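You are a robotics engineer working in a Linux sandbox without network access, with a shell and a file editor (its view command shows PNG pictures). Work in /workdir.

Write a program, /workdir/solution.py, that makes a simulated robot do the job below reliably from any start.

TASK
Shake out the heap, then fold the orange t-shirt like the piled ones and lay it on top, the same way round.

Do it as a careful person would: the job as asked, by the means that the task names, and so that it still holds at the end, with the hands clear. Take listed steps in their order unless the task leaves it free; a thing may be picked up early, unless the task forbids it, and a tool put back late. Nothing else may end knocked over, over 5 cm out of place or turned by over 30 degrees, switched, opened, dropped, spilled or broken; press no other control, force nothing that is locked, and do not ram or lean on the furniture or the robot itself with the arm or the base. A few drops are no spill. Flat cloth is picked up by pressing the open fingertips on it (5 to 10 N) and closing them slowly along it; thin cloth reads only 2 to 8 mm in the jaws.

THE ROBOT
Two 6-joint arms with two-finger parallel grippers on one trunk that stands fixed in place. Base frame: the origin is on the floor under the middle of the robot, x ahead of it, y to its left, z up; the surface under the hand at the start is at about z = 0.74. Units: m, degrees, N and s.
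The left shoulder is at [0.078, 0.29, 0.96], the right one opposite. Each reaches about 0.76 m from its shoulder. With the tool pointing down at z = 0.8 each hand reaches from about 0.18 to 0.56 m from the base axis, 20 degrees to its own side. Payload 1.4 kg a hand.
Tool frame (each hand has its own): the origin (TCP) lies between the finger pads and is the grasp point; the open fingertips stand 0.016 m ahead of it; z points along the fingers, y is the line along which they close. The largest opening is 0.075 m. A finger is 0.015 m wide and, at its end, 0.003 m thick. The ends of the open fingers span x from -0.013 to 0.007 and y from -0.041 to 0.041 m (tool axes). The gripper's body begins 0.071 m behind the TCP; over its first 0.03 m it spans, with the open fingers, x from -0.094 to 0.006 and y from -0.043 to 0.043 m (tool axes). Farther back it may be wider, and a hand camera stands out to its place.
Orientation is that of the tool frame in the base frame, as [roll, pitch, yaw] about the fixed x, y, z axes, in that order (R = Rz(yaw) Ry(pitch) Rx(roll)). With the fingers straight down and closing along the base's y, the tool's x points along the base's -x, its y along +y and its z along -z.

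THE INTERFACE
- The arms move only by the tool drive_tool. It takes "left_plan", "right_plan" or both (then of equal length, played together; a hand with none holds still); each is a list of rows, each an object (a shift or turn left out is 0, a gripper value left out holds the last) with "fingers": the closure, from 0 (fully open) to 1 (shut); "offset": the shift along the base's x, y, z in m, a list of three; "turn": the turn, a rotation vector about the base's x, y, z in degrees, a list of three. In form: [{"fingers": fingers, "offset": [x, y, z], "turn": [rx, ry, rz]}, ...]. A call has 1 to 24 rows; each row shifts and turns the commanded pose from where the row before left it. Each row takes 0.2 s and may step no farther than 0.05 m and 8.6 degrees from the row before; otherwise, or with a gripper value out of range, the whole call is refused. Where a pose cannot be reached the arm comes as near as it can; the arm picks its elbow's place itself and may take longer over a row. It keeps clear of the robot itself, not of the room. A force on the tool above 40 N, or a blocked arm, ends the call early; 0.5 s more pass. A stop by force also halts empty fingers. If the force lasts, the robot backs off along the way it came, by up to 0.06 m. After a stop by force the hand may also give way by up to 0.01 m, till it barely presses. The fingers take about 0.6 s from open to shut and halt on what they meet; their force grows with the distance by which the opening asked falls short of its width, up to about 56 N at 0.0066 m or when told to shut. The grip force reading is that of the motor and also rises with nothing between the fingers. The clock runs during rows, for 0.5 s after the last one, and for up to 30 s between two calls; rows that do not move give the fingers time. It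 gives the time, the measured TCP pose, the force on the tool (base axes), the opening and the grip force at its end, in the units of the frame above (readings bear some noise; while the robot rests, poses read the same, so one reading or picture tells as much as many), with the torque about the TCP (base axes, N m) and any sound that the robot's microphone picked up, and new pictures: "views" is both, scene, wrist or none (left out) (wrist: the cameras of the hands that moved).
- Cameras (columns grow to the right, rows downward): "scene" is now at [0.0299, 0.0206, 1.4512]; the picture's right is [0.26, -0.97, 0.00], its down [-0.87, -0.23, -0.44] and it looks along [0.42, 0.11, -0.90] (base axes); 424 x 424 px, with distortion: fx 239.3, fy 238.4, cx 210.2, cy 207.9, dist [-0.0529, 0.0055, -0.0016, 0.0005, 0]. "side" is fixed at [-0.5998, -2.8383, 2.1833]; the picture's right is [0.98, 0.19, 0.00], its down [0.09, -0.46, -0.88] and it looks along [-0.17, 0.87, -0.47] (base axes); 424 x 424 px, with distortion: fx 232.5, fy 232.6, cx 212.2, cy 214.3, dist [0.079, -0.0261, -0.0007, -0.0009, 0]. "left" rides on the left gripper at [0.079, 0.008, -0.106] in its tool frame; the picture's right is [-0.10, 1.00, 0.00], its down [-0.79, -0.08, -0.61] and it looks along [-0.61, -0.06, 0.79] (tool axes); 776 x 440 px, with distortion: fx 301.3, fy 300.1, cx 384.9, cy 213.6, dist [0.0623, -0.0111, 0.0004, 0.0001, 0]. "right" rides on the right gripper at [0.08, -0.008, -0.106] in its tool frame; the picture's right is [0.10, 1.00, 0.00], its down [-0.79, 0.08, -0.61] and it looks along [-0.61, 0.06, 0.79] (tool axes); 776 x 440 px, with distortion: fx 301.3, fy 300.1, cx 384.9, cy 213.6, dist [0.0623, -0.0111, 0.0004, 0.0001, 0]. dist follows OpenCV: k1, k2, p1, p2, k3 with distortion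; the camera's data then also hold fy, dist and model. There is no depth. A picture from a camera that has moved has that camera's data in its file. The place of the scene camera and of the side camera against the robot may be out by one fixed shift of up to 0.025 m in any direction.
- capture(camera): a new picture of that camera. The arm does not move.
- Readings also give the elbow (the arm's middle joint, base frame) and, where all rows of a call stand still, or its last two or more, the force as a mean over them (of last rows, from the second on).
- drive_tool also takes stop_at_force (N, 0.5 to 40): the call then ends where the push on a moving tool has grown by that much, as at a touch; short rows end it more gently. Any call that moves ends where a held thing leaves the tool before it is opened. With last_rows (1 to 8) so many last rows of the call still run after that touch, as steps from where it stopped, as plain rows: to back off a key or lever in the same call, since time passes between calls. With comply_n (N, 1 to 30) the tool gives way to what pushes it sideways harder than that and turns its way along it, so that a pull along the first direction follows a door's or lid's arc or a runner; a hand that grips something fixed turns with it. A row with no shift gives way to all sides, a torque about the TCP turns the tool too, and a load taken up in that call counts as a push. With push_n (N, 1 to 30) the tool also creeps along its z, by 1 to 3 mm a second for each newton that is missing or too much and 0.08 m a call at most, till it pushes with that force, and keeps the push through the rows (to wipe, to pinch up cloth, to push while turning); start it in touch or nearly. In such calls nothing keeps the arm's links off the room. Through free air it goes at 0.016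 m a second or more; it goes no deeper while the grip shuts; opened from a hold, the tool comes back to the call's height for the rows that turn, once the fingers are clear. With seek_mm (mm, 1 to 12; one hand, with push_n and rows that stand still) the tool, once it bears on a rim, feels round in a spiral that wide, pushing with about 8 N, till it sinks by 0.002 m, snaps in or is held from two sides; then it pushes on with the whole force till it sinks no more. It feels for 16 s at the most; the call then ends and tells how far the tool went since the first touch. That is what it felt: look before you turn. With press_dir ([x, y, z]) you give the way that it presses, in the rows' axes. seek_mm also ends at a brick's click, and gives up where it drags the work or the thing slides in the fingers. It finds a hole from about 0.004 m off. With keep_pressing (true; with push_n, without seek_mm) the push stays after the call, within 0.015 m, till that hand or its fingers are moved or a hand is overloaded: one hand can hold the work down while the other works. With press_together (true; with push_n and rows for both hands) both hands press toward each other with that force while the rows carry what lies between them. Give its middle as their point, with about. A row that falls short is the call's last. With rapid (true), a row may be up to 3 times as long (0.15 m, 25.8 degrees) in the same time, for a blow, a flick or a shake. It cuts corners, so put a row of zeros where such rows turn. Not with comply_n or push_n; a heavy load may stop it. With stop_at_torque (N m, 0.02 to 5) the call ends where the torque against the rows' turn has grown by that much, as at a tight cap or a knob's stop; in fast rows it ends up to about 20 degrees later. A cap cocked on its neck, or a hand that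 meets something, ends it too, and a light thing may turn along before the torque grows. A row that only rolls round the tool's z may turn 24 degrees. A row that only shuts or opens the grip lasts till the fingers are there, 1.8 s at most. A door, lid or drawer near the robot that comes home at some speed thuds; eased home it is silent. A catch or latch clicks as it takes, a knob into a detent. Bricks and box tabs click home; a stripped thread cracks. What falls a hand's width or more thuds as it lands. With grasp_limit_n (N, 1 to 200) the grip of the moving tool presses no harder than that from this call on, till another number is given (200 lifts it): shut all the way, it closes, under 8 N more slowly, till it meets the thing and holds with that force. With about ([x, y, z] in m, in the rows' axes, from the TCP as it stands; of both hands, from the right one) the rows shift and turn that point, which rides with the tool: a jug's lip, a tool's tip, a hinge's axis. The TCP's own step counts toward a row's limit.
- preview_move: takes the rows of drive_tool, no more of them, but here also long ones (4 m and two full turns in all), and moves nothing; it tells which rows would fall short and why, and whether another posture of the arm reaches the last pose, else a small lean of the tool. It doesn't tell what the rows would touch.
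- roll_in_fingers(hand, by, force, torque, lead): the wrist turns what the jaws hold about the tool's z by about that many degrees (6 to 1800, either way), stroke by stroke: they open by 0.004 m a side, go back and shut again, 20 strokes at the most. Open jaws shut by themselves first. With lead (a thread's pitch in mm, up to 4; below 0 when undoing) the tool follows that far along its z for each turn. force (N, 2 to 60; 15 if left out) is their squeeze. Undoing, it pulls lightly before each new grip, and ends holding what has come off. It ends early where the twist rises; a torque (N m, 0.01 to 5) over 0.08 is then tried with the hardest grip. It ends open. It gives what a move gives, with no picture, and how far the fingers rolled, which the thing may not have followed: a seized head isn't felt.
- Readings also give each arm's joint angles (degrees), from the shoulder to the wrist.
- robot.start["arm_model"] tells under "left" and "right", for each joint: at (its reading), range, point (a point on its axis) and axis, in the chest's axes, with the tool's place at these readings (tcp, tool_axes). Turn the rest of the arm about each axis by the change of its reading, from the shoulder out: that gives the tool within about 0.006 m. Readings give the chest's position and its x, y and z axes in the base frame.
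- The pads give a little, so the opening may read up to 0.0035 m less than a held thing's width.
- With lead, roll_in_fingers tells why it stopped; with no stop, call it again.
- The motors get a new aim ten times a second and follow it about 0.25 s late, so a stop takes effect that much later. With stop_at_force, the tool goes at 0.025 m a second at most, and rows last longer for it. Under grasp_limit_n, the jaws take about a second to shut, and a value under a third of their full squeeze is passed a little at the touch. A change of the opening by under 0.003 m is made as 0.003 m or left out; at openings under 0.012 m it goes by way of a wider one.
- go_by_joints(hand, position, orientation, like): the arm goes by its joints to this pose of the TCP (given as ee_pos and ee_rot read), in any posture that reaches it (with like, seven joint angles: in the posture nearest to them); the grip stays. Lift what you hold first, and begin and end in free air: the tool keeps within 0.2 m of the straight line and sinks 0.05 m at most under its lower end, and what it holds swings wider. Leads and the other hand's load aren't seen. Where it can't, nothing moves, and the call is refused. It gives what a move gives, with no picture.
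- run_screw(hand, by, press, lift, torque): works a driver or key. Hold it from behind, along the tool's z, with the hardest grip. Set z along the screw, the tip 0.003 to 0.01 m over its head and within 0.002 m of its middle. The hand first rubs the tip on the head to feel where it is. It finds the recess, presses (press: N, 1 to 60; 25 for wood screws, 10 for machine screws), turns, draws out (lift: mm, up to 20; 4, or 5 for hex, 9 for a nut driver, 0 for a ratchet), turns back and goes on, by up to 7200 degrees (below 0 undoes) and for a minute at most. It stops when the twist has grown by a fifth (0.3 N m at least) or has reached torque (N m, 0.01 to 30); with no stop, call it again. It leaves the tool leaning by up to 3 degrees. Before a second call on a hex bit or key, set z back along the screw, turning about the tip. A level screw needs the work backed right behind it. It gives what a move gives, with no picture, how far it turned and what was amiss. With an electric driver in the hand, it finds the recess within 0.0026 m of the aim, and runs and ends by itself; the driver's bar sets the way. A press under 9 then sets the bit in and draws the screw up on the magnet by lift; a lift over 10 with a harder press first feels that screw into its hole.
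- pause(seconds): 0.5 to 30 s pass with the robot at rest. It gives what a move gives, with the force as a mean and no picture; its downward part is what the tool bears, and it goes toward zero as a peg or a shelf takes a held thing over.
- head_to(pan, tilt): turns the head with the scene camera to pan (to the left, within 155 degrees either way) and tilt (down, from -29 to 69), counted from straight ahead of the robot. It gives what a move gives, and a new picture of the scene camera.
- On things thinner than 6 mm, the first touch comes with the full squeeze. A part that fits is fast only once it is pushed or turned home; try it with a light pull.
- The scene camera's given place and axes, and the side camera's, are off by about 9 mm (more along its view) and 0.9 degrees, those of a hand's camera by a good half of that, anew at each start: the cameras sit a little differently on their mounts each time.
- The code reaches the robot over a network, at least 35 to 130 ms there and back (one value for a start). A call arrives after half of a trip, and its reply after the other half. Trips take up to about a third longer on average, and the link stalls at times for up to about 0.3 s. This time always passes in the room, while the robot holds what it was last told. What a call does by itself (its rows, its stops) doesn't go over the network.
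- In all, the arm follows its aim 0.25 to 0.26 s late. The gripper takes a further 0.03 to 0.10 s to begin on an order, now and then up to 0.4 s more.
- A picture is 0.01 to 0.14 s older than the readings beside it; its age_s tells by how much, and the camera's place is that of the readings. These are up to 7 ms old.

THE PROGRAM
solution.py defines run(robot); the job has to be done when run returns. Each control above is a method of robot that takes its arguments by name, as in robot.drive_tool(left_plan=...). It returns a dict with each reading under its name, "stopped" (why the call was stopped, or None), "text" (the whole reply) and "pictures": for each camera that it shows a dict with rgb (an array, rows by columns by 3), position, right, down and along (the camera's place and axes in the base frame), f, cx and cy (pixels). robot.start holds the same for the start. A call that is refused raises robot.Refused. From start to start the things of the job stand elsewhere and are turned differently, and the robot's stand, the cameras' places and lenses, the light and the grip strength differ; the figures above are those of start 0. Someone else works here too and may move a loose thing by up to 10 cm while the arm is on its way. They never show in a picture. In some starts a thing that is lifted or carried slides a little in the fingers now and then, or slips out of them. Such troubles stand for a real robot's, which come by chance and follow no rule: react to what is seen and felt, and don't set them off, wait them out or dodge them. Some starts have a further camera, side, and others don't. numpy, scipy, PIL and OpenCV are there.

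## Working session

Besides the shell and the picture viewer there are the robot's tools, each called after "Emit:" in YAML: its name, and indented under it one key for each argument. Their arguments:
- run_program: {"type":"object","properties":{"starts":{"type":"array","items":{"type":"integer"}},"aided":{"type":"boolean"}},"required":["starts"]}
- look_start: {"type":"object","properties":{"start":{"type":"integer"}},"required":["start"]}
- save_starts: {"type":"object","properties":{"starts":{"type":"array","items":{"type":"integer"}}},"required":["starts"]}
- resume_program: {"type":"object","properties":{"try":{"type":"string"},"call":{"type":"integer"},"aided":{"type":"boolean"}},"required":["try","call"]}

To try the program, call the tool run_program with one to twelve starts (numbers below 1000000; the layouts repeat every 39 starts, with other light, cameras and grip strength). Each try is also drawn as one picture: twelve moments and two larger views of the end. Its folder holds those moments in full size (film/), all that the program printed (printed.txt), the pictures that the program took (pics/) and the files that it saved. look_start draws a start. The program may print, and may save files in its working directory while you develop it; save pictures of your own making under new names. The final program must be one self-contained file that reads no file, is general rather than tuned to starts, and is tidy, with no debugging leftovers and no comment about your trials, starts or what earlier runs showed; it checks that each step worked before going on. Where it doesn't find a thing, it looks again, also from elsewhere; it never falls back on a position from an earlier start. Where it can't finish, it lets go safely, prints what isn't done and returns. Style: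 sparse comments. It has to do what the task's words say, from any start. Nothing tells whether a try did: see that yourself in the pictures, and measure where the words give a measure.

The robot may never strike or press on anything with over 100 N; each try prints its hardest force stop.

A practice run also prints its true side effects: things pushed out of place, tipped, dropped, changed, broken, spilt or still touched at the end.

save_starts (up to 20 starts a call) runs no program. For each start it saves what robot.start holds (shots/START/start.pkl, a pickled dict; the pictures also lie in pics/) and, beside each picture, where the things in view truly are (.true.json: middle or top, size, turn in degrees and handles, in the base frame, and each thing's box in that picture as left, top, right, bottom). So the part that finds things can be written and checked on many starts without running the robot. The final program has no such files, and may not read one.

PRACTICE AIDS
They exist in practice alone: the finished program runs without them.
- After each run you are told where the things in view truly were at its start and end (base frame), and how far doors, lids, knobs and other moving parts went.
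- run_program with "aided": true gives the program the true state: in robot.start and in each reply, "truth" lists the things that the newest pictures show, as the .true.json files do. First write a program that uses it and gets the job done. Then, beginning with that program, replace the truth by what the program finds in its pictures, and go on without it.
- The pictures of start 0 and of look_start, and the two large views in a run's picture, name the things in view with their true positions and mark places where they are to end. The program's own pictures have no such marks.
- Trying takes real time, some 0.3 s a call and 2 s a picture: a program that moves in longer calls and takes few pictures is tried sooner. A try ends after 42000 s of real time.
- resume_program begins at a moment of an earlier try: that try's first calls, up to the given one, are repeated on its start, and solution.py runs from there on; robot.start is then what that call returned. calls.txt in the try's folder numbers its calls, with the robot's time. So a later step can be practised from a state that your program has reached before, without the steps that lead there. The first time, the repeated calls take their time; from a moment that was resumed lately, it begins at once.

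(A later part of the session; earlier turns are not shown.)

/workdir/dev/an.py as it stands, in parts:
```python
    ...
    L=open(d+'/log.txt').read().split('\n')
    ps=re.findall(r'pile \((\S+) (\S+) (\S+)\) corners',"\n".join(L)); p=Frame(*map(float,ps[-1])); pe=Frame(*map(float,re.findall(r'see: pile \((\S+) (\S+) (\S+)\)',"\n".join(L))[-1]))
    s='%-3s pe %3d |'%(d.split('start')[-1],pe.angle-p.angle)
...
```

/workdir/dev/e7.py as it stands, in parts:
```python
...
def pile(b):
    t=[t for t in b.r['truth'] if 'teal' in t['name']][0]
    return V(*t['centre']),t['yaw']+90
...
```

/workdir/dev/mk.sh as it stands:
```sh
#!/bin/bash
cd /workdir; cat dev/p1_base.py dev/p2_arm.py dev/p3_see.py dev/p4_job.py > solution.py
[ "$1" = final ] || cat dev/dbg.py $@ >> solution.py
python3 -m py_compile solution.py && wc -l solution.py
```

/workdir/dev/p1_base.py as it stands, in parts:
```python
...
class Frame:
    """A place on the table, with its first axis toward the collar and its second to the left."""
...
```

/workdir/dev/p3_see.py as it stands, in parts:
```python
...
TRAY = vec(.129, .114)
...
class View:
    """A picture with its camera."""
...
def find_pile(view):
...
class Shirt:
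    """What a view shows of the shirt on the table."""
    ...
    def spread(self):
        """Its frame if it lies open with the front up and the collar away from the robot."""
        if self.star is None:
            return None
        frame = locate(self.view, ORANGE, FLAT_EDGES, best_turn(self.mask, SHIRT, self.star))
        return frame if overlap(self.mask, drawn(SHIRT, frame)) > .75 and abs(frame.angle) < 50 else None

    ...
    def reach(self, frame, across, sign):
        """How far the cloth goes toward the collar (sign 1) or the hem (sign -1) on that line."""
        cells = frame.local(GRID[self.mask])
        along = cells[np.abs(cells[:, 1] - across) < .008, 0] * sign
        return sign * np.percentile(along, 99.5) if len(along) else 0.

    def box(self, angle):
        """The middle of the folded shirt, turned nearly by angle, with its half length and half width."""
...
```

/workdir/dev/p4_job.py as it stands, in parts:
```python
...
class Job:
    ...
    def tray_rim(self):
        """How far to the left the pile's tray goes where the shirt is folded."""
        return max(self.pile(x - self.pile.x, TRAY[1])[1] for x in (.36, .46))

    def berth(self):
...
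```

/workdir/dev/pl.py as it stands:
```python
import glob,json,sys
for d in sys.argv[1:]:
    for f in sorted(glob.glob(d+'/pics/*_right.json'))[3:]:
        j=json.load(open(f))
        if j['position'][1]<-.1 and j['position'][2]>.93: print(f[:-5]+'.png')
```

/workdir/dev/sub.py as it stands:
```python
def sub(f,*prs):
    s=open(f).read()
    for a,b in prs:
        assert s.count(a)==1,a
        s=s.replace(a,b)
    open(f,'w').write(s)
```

View /workdir/m.png

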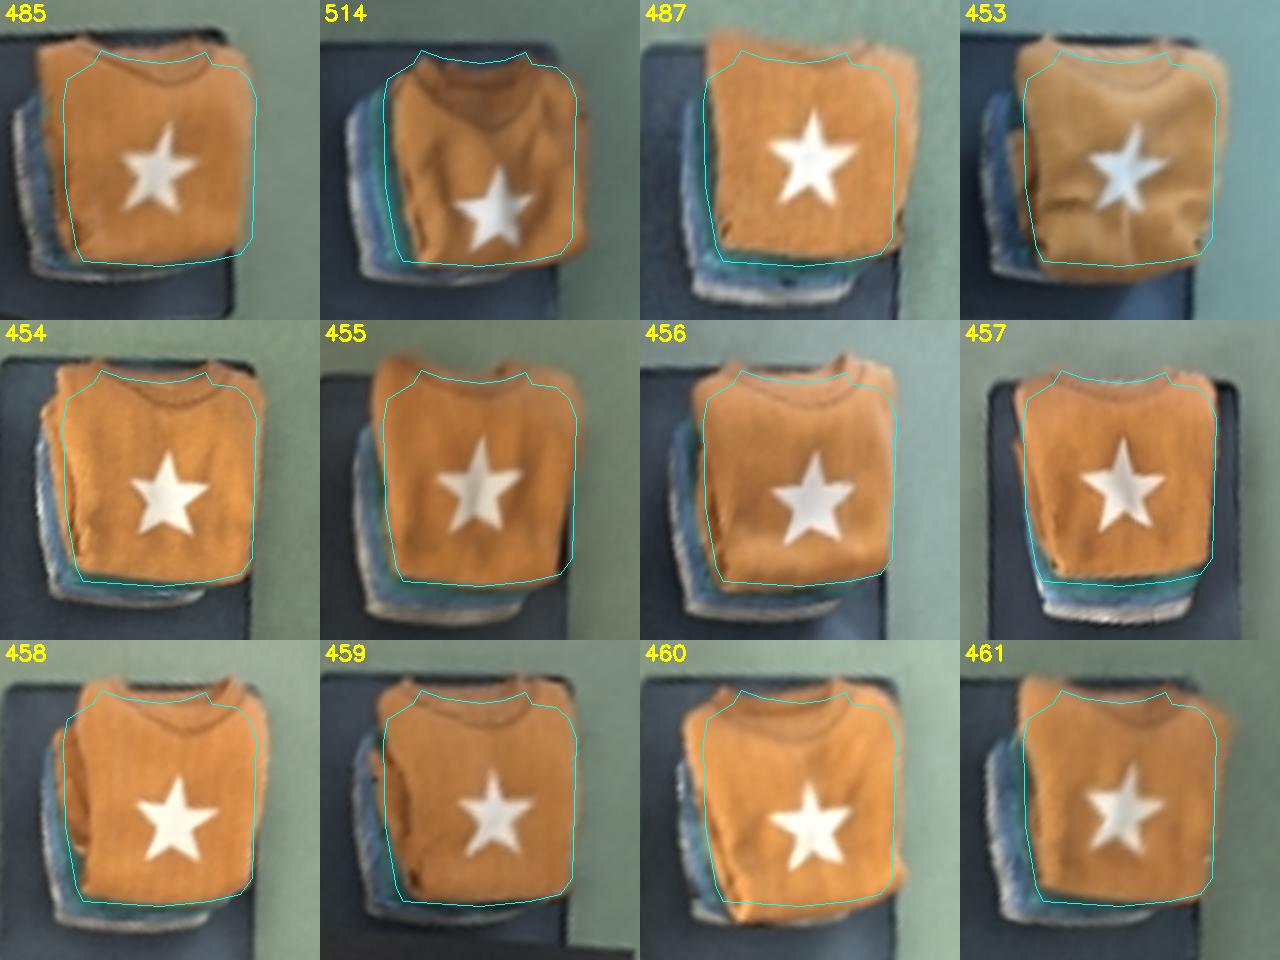

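```bash
cd /workdir; cat dev/sq.py; ls runs/068_start457/film; ls runs/068_start457/pics/*scene.png | xargs -n1 basename | cut -c1-3 | tr '\n' ' '; echo; ls runs/068_start458/pics/*scene.png | xargs -n1 basename | cut -c1-3 | tr '\n' ' '; python - <<'E'
import sys,glob,json
exec(''.join(open('/workdir/dev/'+f).read() for f in ('p1_base.py','p2_arm.py','p3_see.py','p4_job.py')))
from PIL import Image
def load(f):
    p=json.load(open(f[:-4]+'.json')); p['rgb']=np.array(Image.open(f).convert('RGB')); return p
print()
for f in sorted(glob.glob('/workdir/runs/068_start457/pics/*scene.png')):
    q=find_pile(View(load(f)))
    if q: print(f[-13:-10],'%.3f %.3f %.1f'%(q.x,q.y,q.angle),end=' | ')
E
python dev/sq.py 068_start457:0:200
```

```text
# sq.py dir first last: rectified scene pictures of a final-build run
import sys,glob,json
exec(''.join(open('/workdir/dev/'+f).read() for f in ('p1_base.py','p2_arm.py','p3_see.py','p4_job.py')))
from PIL import Image
def load(f):
    p=json.load(open(f[:-4]+'.json')); p['rgb']=np.array(Image.open(f).convert('RGB')); return p
tiles=[]
for a in sys.argv[1:]:
    d,lo,hi=a.split(':')
    for f in sorted(glob.glob('/workdir/runs/'+d+'/pics/*_scene.png')):
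        k=int(f.split('/')[-1][:3])
        if not int(lo)<=k<=int(hi): continue
        p=load(f); v=View(p); n=260
        x,y=np.meshgrid(np.linspace(.72,.24,n),np.linspace(.32,-.16,n),indexing='ij')
        im=cv2.remap(p['rgb'],v.project(np.dstack([x,y,0*x+.755])).astype(np.float32),None,cv2.INTER_CUBIC)
        cv2.putText(im,d[9:]+':%d'%k,(4,16),0,.5,(255,255,0),1); tiles.append(im)
    while len(tiles)%6: tiles.append(tiles[0]*0)
Image.fromarray(np.vstack([np.hstack(tiles[i:i+6]) for i in range(0,len(tiles),6)])).save('/workdir/m.png')
00_0s.png
01_18s.png
02_40s.png
03_61s.png
04_78s.png
05_103s.png
06_113s.png
07_132s.png
08_162s.png
09_198s.png
10_247s.png
11_277s.png
000 002 007 011 029 039 043 052 053 054 059 063 071 076 079 093 096 101 117 131 
000 002 007 017 021 022 035 039 040 053 063 067 068 082 092 095 102 106 109 111 115 118 132 135 142 157 171 
000 0.396 -0.222 -27.6 | 002 0.393 -0.219 -27.7 | 007 0.393 -0.219 -27.9 | 011 0.392 -0.217 -29.8 | 029 0.393 -0.219 -27.8 | 039 0.392 -0.225 -26.4 | 043 0.392 -0.227 -28.2 | 059 0.388 -0.228 -25.0 | 063 0.389 -0.229 -25.6 | 076 0.388 -0.228 -24.9 | 093 0.388 -0.228 -24.6 | 101 0.389 -0.228 -25.1 | 
```

View /workdir/m.png

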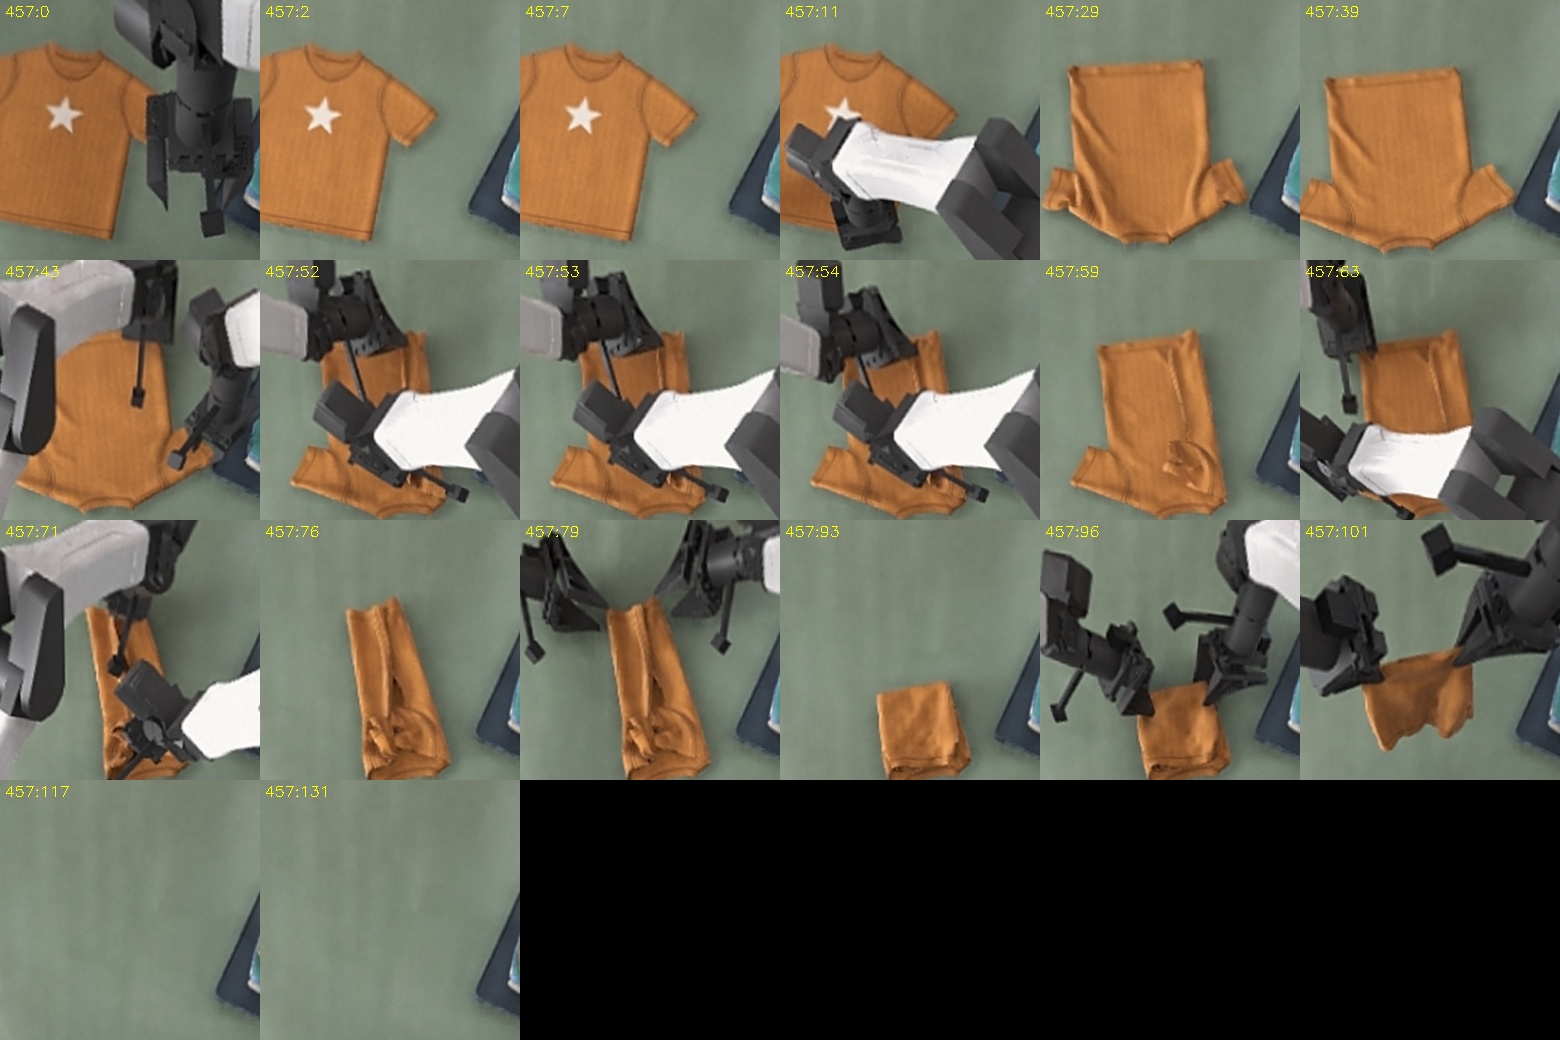

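```bash
cd /workdir; sed -i 's/np.linspace(.32,-.16,n)/np.linspace(.32,-.16,n)+float(__import__("os").environ.get("Y",0))/' dev/sq.py; Y=.12 python dev/sq.py 068_start458:7:142; python - <<'E'
from PIL import Image
for s in (514,453): im=Image.open(f'/workdir/runs/068_start{s}/film.png'); print(im.size)
E
cp m.png m1.png; python dev/pk11.py $(python dev/pl.py runs/068_start514 runs/068_start453 runs/068_start487)
```

```text
(1280, 1000)
(1280, 1000)
068_start514/pics/121_right [-86. -52. 979.] [ 0.7 -0.8 -1.9]
068_start514/pics/126_right [-73. -68. 980.] [ 0.8 -0.9 -0.8]
068_start453/pics/111_right [-98. -30. 989.] [-0.4  0.8  1.4]
068_start453/pics/116_right [-105.  -40.  987.] [-1.8 -0.   1.8]
068_start487/pics/113_right [-107.  -53.  976.] [ 0.1 -1.   4.4]
068_start487/pics/118_right [-96. -53. 976.] [ 0.5 -0.9  4.5]
```

View /workdir/m1.png

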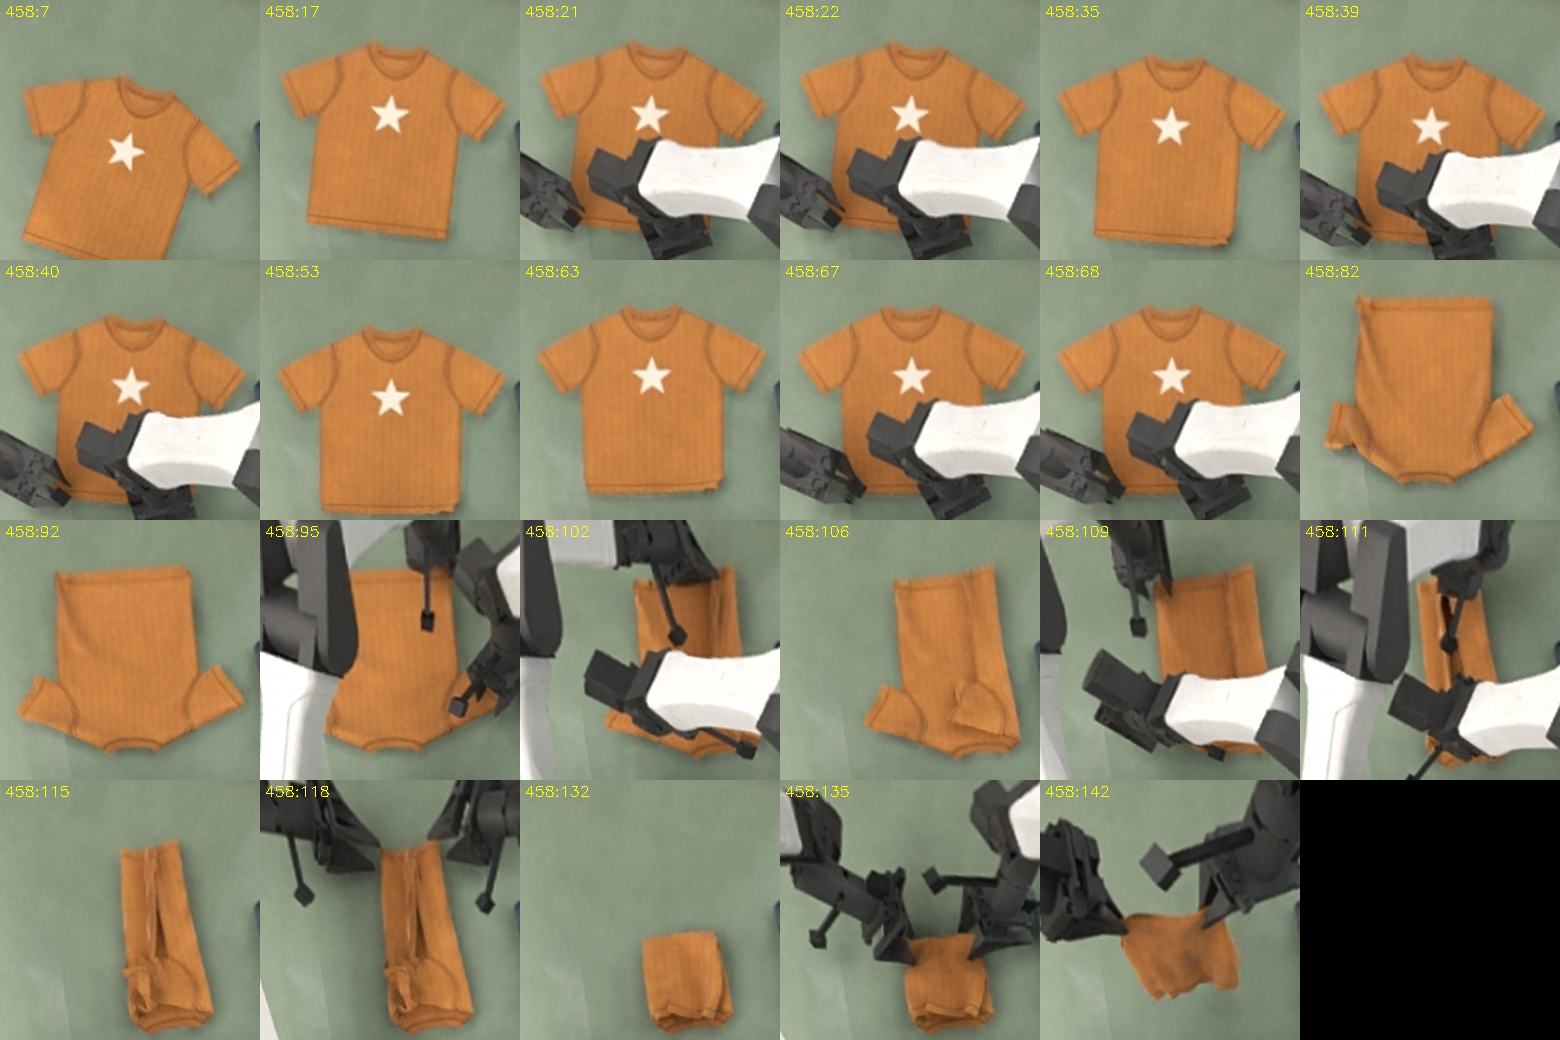

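View /workdir/m.png

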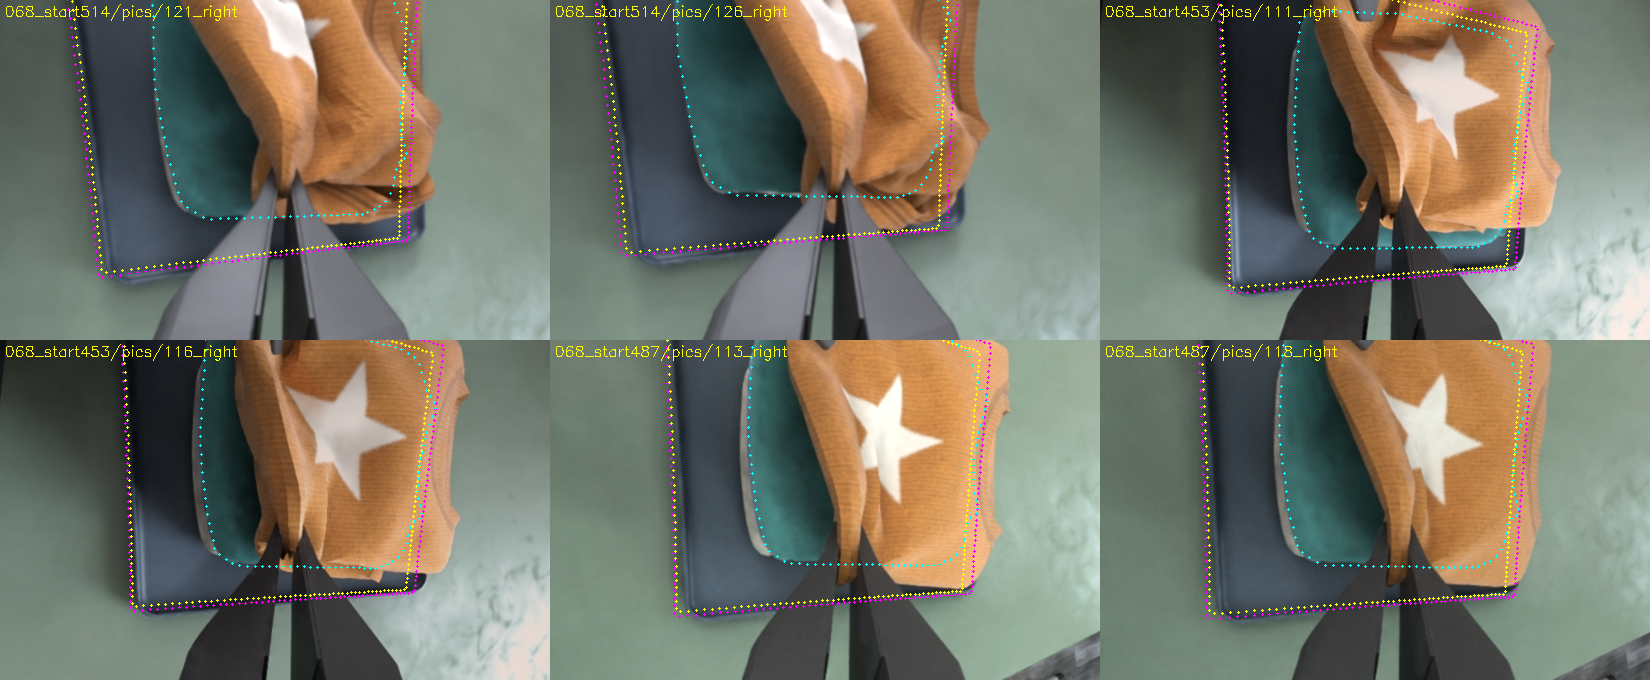

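```bash
cd /workdir; python dev/sq.py 068_start514:70:125; cp m.png m1.png; python dev/sp.py runs/068_*; python - <<'E'
from PIL import Image
a,b=Image.open('m.png'),Image.open('m1.png'); im=Image.new('RGB',(max(a.width,b.width),a.height+b.height)); im.paste(a,(0,0)); im.paste(b,(0,a.height)); im.save('m.png')
E
```

```text
(no output)
```

View /workdir/m.png

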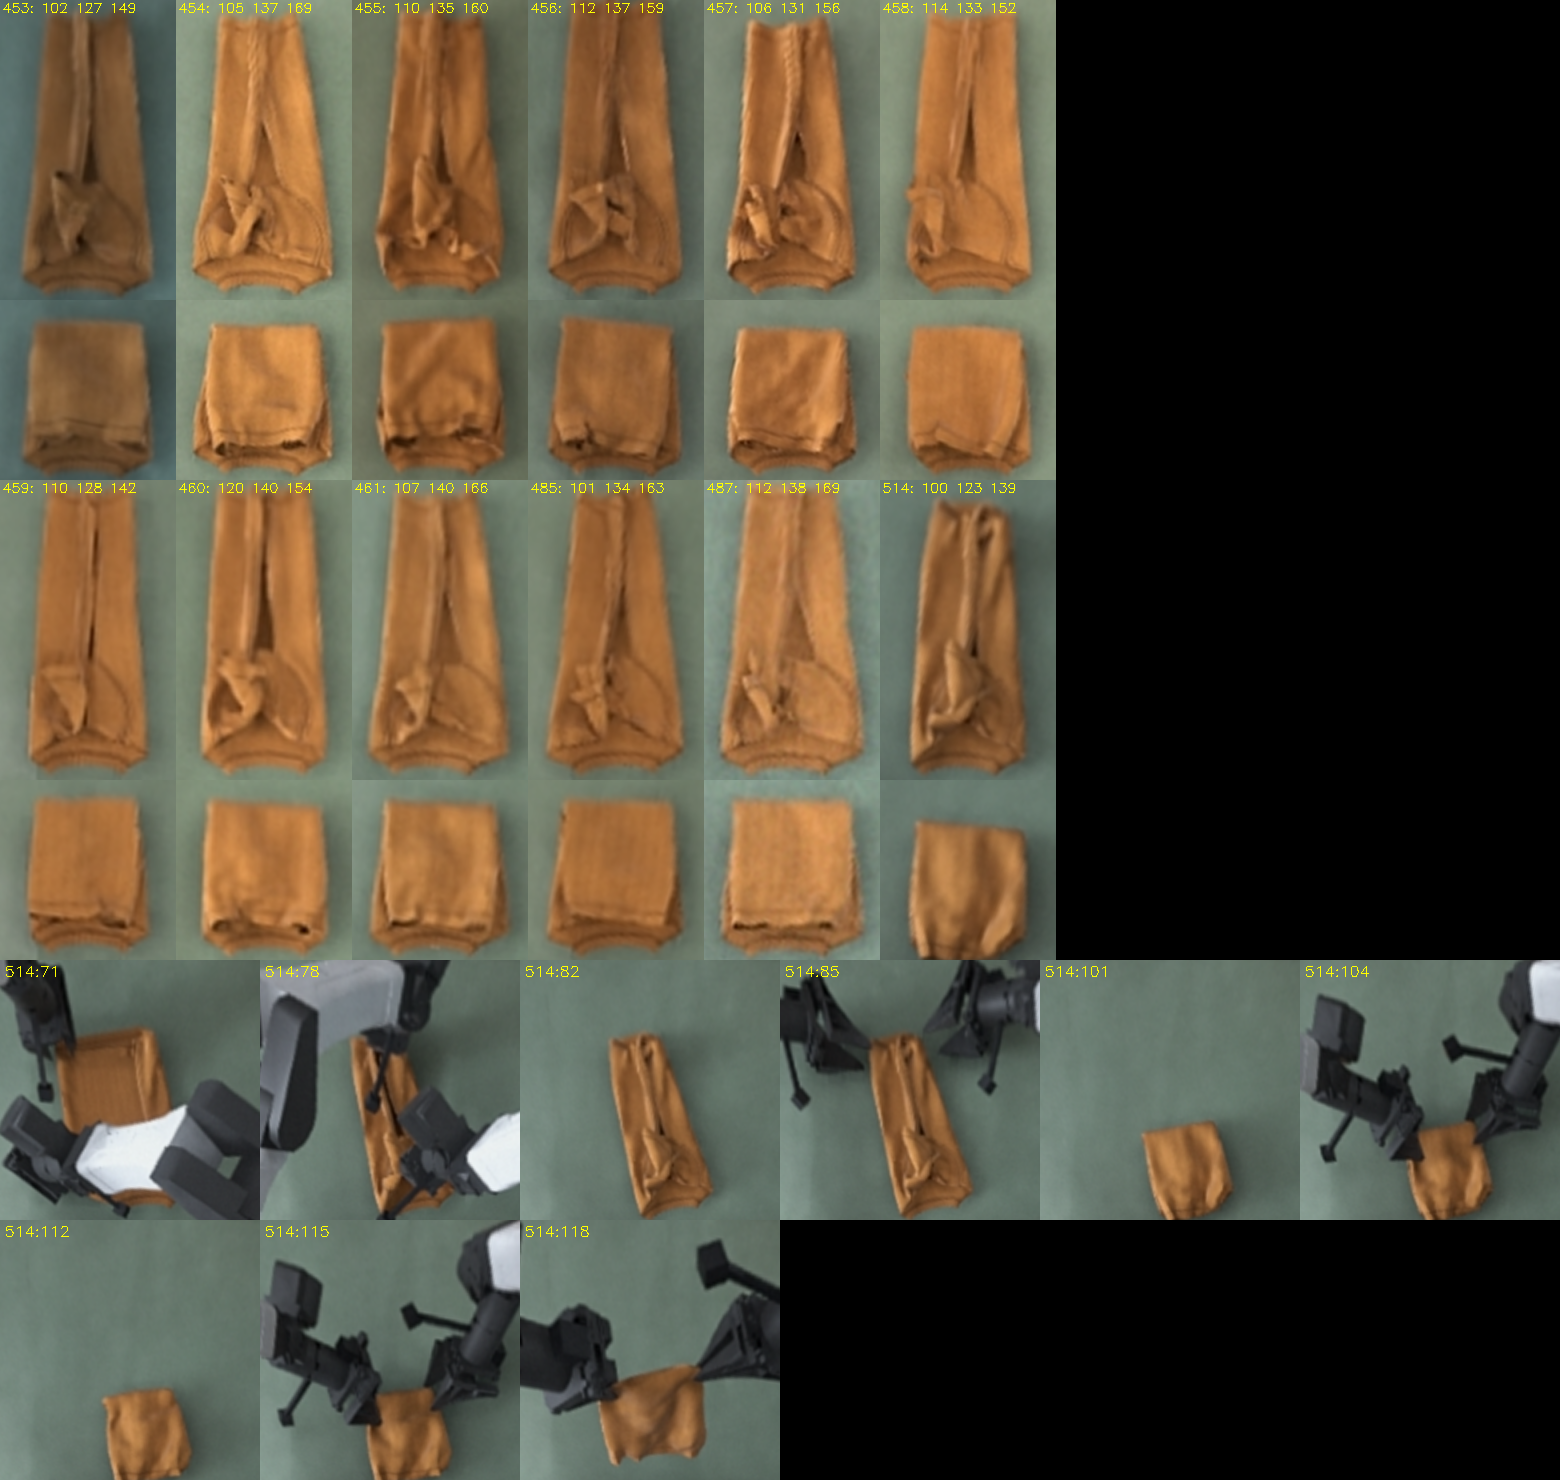

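```bash
cd /workdir; python dev/sq.py 068_start514:20:82; cp m.png m1.png; ls runs/068_start514/pics | grep png | sed -n '30,70p' | tr '\n' ' '; python - <<'E'
from PIL import Image
import glob
fs=[f for f in sorted(glob.glob('runs/068_start514/pics/*t.png')) if 85<=int(f.split('/')[-1][:3])<=100][-4:]
print(fs)
b=Image.open('m1.png'); im=Image.new('RGB',(1560,b.height+880)); im.paste(b,(0,0))
for i,f in enumerate(fs): im.paste(Image.open(f),(776*(i%2),b.height+440*(i//2)))
im.save('m.png')
E
```

```text
067_scene.png 071_left.png 071_right.png 071_scene.png 073_left.png 073_right.png 075_left.png 075_right.png 078_scene.png 082_scene.png 085_left.png 085_right.png 085_scene.png 087_left.png 087_right.png 089_left.png 089_right.png 101_scene.png 104_left.png 104_right.png 104_scene.png 112_scene.png 115_left.png 115_right.png 115_scene.png 118_scene.png 121_left.png 121_right.png 126_left.png 126_right.png 134_scene.png 148_scene.png ['runs/068_start514/pics/087_left.png', 'runs/068_start514/pics/087_right.png', 'runs/068_start514/pics/089_left.png', 'runs/068_start514/pics/089_right.png']
```

View /workdir/m.png

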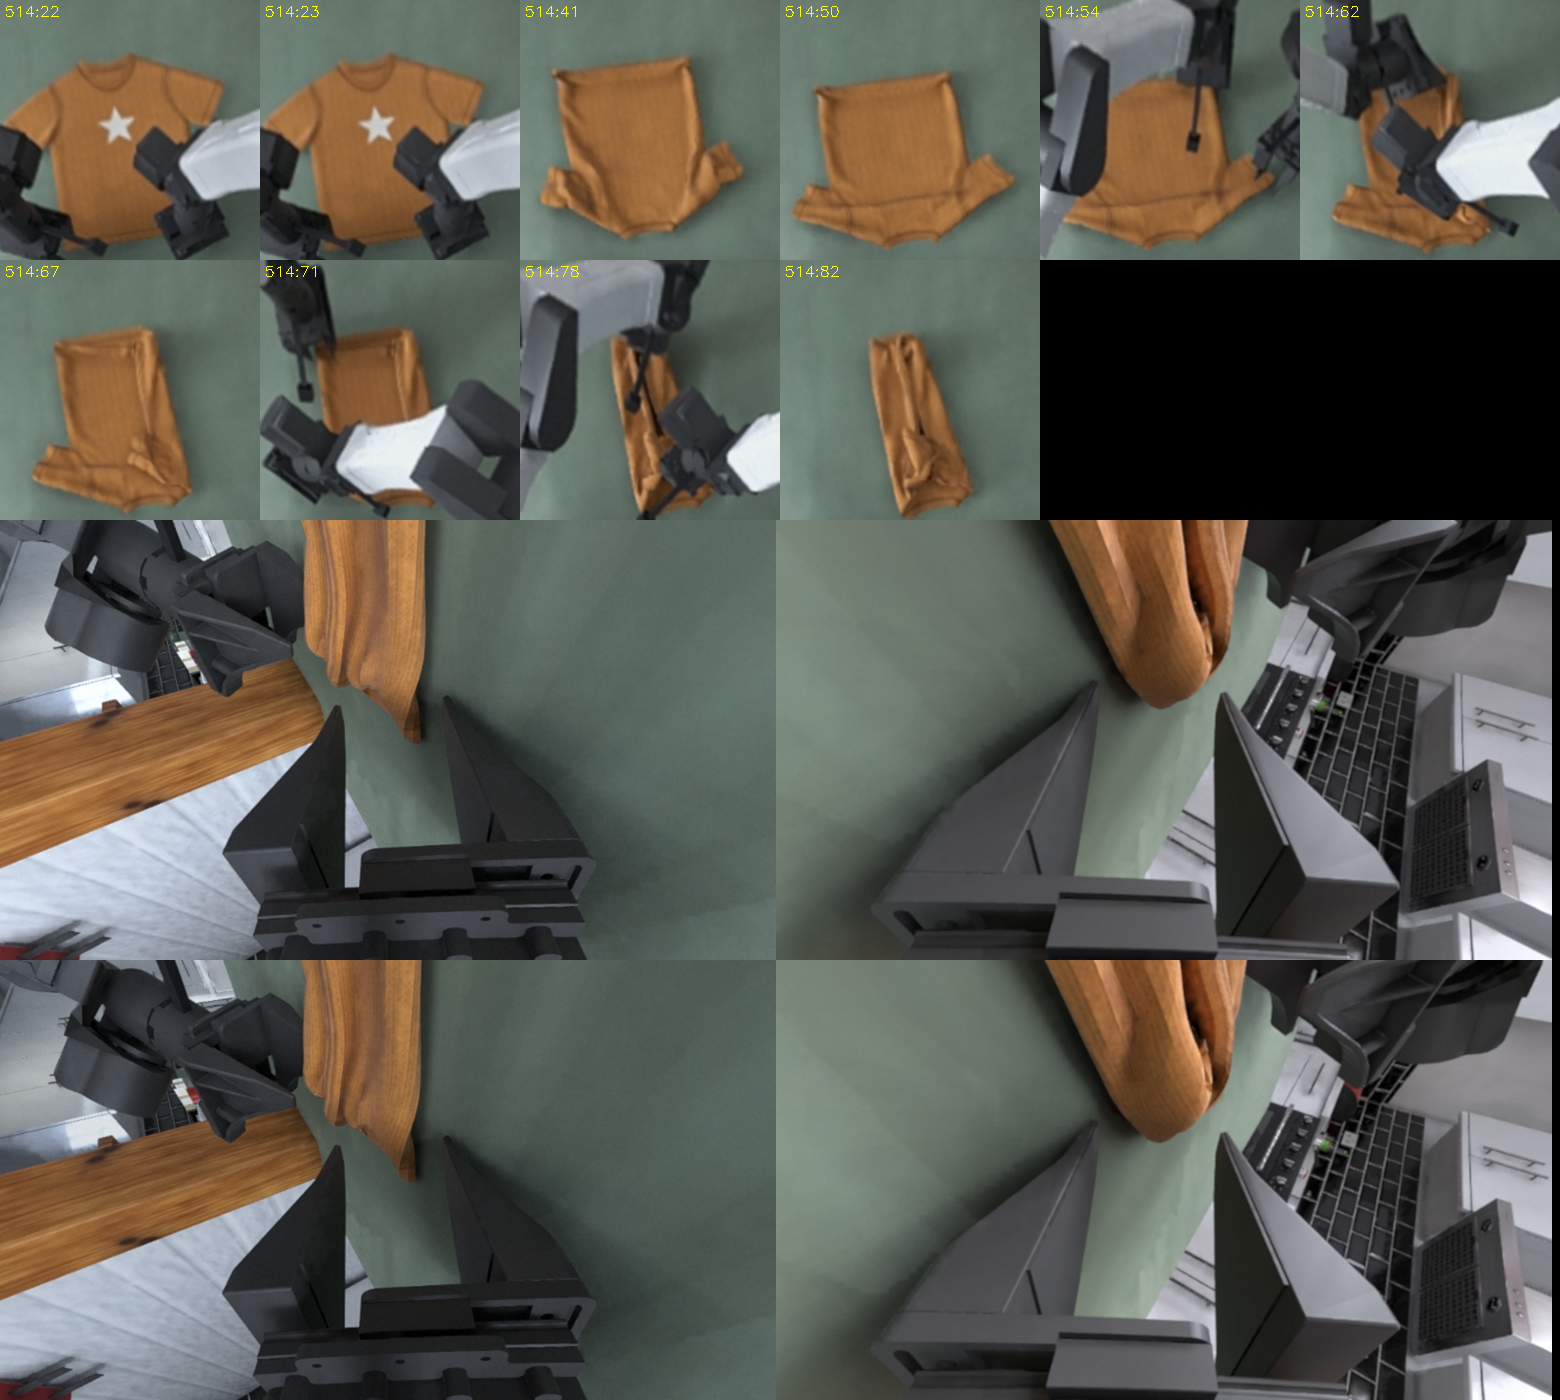

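```bash
cd /workdir; python - <<'E'
import re,glob,numpy as np,ast
rows=[]
for f in sorted(glob.glob('runs/0[56]*_start*/log.txt')):
    if f[5:8]<'058': continue
    T=None; L=None
    for l in open(f):
        m=re.search(r'neck (\[.*?\]) own (\[\[.*?\]\])',l)
        if l.startswith('      T') and m: T=np.array(ast.literal_eval(m[1])),np.array(ast.literal_eval(m[2]))
        m=re.search(r'state (\d) .*box \((\S+) (\S+) (\S+)\) (\S+) x (\S+)',l)
        if m and m[1]=='4': L=float(m[5]),float(m[6])
        if m and m[1]=='5' and L and T is not None:
            a=np.radians(float(m[4])); u=np.array([np.cos(a),np.sin(a),0])
            rows.append((f[5:-8],L[0],L[1],float(m[5]),((T[1][:2]-T[0])@u).mean())); break
A=np.array([r[1:] for r in rows])*1e3; print(len(A),A.mean(0).round(),A.std(0).round(1)); print(np.corrcoef(A.T).round(2))
for r in sorted(rows,key=lambda r:r[1])[:10]: print(r[0],(np.array(r[1:])*1e3).round())
print()
for r in sorted(rows,key=lambda r:r[4])[:6]: print(r[0],(np.array(r[1:])*1e3).round())
E
python - <<'E'
import sys,glob,json
exec(''.join(open('/workdir/dev/'+f).read() for f in ('p1_base.py','p2_arm.py','p3_see.py','p4_job.py')))
from PIL import Image
def load(f):
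    p=json.load(open(f[:-4]+'.json')); p['rgb']=np.array(Image.open(f).convert('RGB')); return p
for k in ('007','082'):
    sh=Shirt(View(load(f'/workdir/runs/068_start514/pics/{k}_scene.png')))
    if k=='007': f=sh.spread(); print(sh.reach(f,.047,1)-sh.reach(f,.047,-1))
    else: print(sh.box(10)[1]*2)
E
```

```text
71 [338. 136. 181.  24.] [4.2 5.9 4.6 9.6]
[[ 1.    0.14  0.16 -0.12]
 [ 0.14  1.    0.   -0.09]
 [ 0.16  0.    1.    0.58]
 [-0.12 -0.09  0.58  1.  ]]
063_start317 [323. 126. 176.  25.]
061_start236 [330. 126. 177.  20.]
063_start303 [330. 133. 188.  31.]
058_start60 [332. 143. 174.  26.]
059_start178 [332. 138. 172.   8.]
059_start186 [333. 136. 175.   9.]
060_start197 [334. 134. 180.  26.]
061_start259 [334. 136. 182.  23.]
063_start324 [334. 131. 186.  20.]
062_start277 [335. 136. 178.  18.]

058_start52 [348. 140. 175.   0.]
058_start45 [338. 146. 175.   5.]
063_start315 [343. 143. 178.   7.]
059_start178 [332. 138. 172.   8.]
062_start302 [340. 137. 174.   8.]
059_start186 [333. 136. 175.   9.]
0.34136432430786323
0.3290837352509435
```

```bash
cd /workdir; python - <<'E'
exec(open('dev/sub.py').read())
sub('dev/p4_job.py',("        return max(self.pile(x - self.pile.x, TRAY[1])[1] for x in (.36, .46))\n",
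"""        x, y, _ = np.linspace(self.pile(-TRAY[0], TRAY[1]), self.pile(*TRAY)).T
        return (y - np.abs(x - x.clip(.34, .43))).max()
"""))
import glob,re,numpy as np
exec(''.join(open('/workdir/dev/'+f).read() for f in ('p1_base.py','p2_arm.py','p3_see.py','p4_job.py')))
P={}
for f in sorted(glob.glob('runs/0[456]*_start*/log.txt')):
    m=re.findall(r'see: pile \((\S+) (\S+) (\S+)\)',open(f).read())
    if len(m)>3: P[int(f.split('start')[1].split('/')[0].split('_')[0])%39]=Frame(*map(float,m[2]))
for n,p in sorted(P.items()):
    j=Job.__new__(Job); j.pile=p; old=max(p(x-p.x,.114)[1] for x in(.36,.46))
    print('%d:(%.2f %.2f %d) %.0f>%.0f'%(n,p.x,p.y,p.angle,old*1e3,j.tray_rim()*1e3),end='  ')
from PIL import Image
im=Image.new('RGB',(1280,1040))
for i,s in enumerate((514,453)): im.paste(Image.open(f'runs/068_start{s}/film.png').crop((0,480,1280,1000)),(0,520*i))
im.save('m.png')
E
```

```text
0:(0.41 -0.40 -7) -283>-279  1:(0.43 -0.40 26) -283>-273  2:(0.42 -0.27 20) -146>-142  3:(0.32 -0.29 -2) -177>-176  4:(0.42 -0.26 13) -139>-140  5:(0.39 -0.36 -21) -241>-217  6:(0.34 -0.26 0) -149>-149  7:(0.38 -0.34 15) -212>-212  8:(0.40 -0.20 -6) -85>-82  9:(0.39 -0.31 -13) -190>-179  10:(0.37 -0.25 2) -132>-133  11:(0.49 -0.38 5) -267>-269  12:(0.37 -0.18 -9) -64>-57  13:(0.32 -0.29 27) -124>-132  14:(0.37 -0.41 25) -268>-256  15:(0.38 -0.28 -20) -168>-146  16:(0.36 -0.21 -14) -103>-91  17:(0.32 -0.38 17) -230>-233  18:(0.40 -0.28 10) -156>-158  19:(0.41 -0.33 -10) -209>-202  20:(0.38 -0.33 -2) -217>-216  21:(0.35 -0.36 -7) -247>-243  22:(0.39 -0.23 12) -100>-101  23:(0.29 -0.24 10) -100>-107  24:(0.33 -0.40 10) -266>-268  25:(0.31 -0.29 1) -171>-171  26:(0.36 -0.41 -10) -298>-290  27:(0.38 -0.32 1) -200>-201  28:(0.42 -0.23 -27) -100>-67  29:(0.38 -0.17 15) -37>-37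  30:(0.28 -0.34 3) -211>-214  31:(0.34 -0.21 11) -75>-76  
```

View /workdir/m.png

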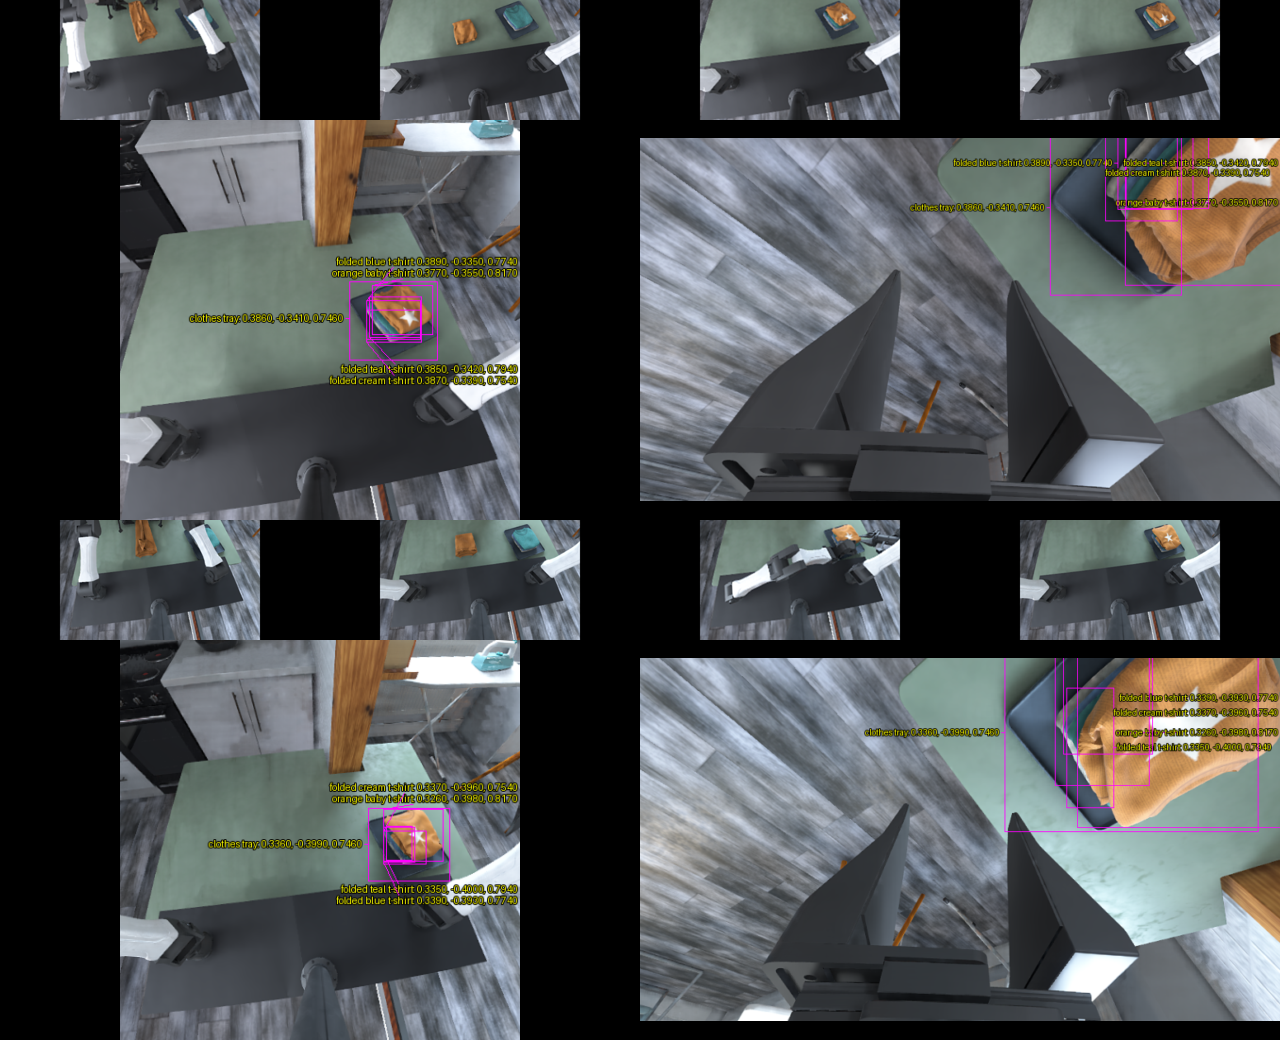

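```bash
cd /workdir; sed -i 's/return (y - np.abs(x - x.clip(.34, .43))).max()/return (y - .6 * np.abs(x - x.clip(.34, .43))).max()/' dev/p4_job.py; python dev/dry.py 5 8 12 13 15 16; dev/mk.sh final; awk 'length>120' solution.py; cp dev/p2_arm.py dev/p2_069.py; cp dev/p3_see.py dev/p3_069.py; cp dev/p4_job.py dev/p4_069.py; python -m pyflakes solution.py 2>&1 | head
```

```text
5 t 201 {}
8 t 188 {}
12 t 205 {}
13 t 203 {}
15 t 201 {}
16 t 203 {}
1330 solution.py
python3.13: No module named pyflakes
```

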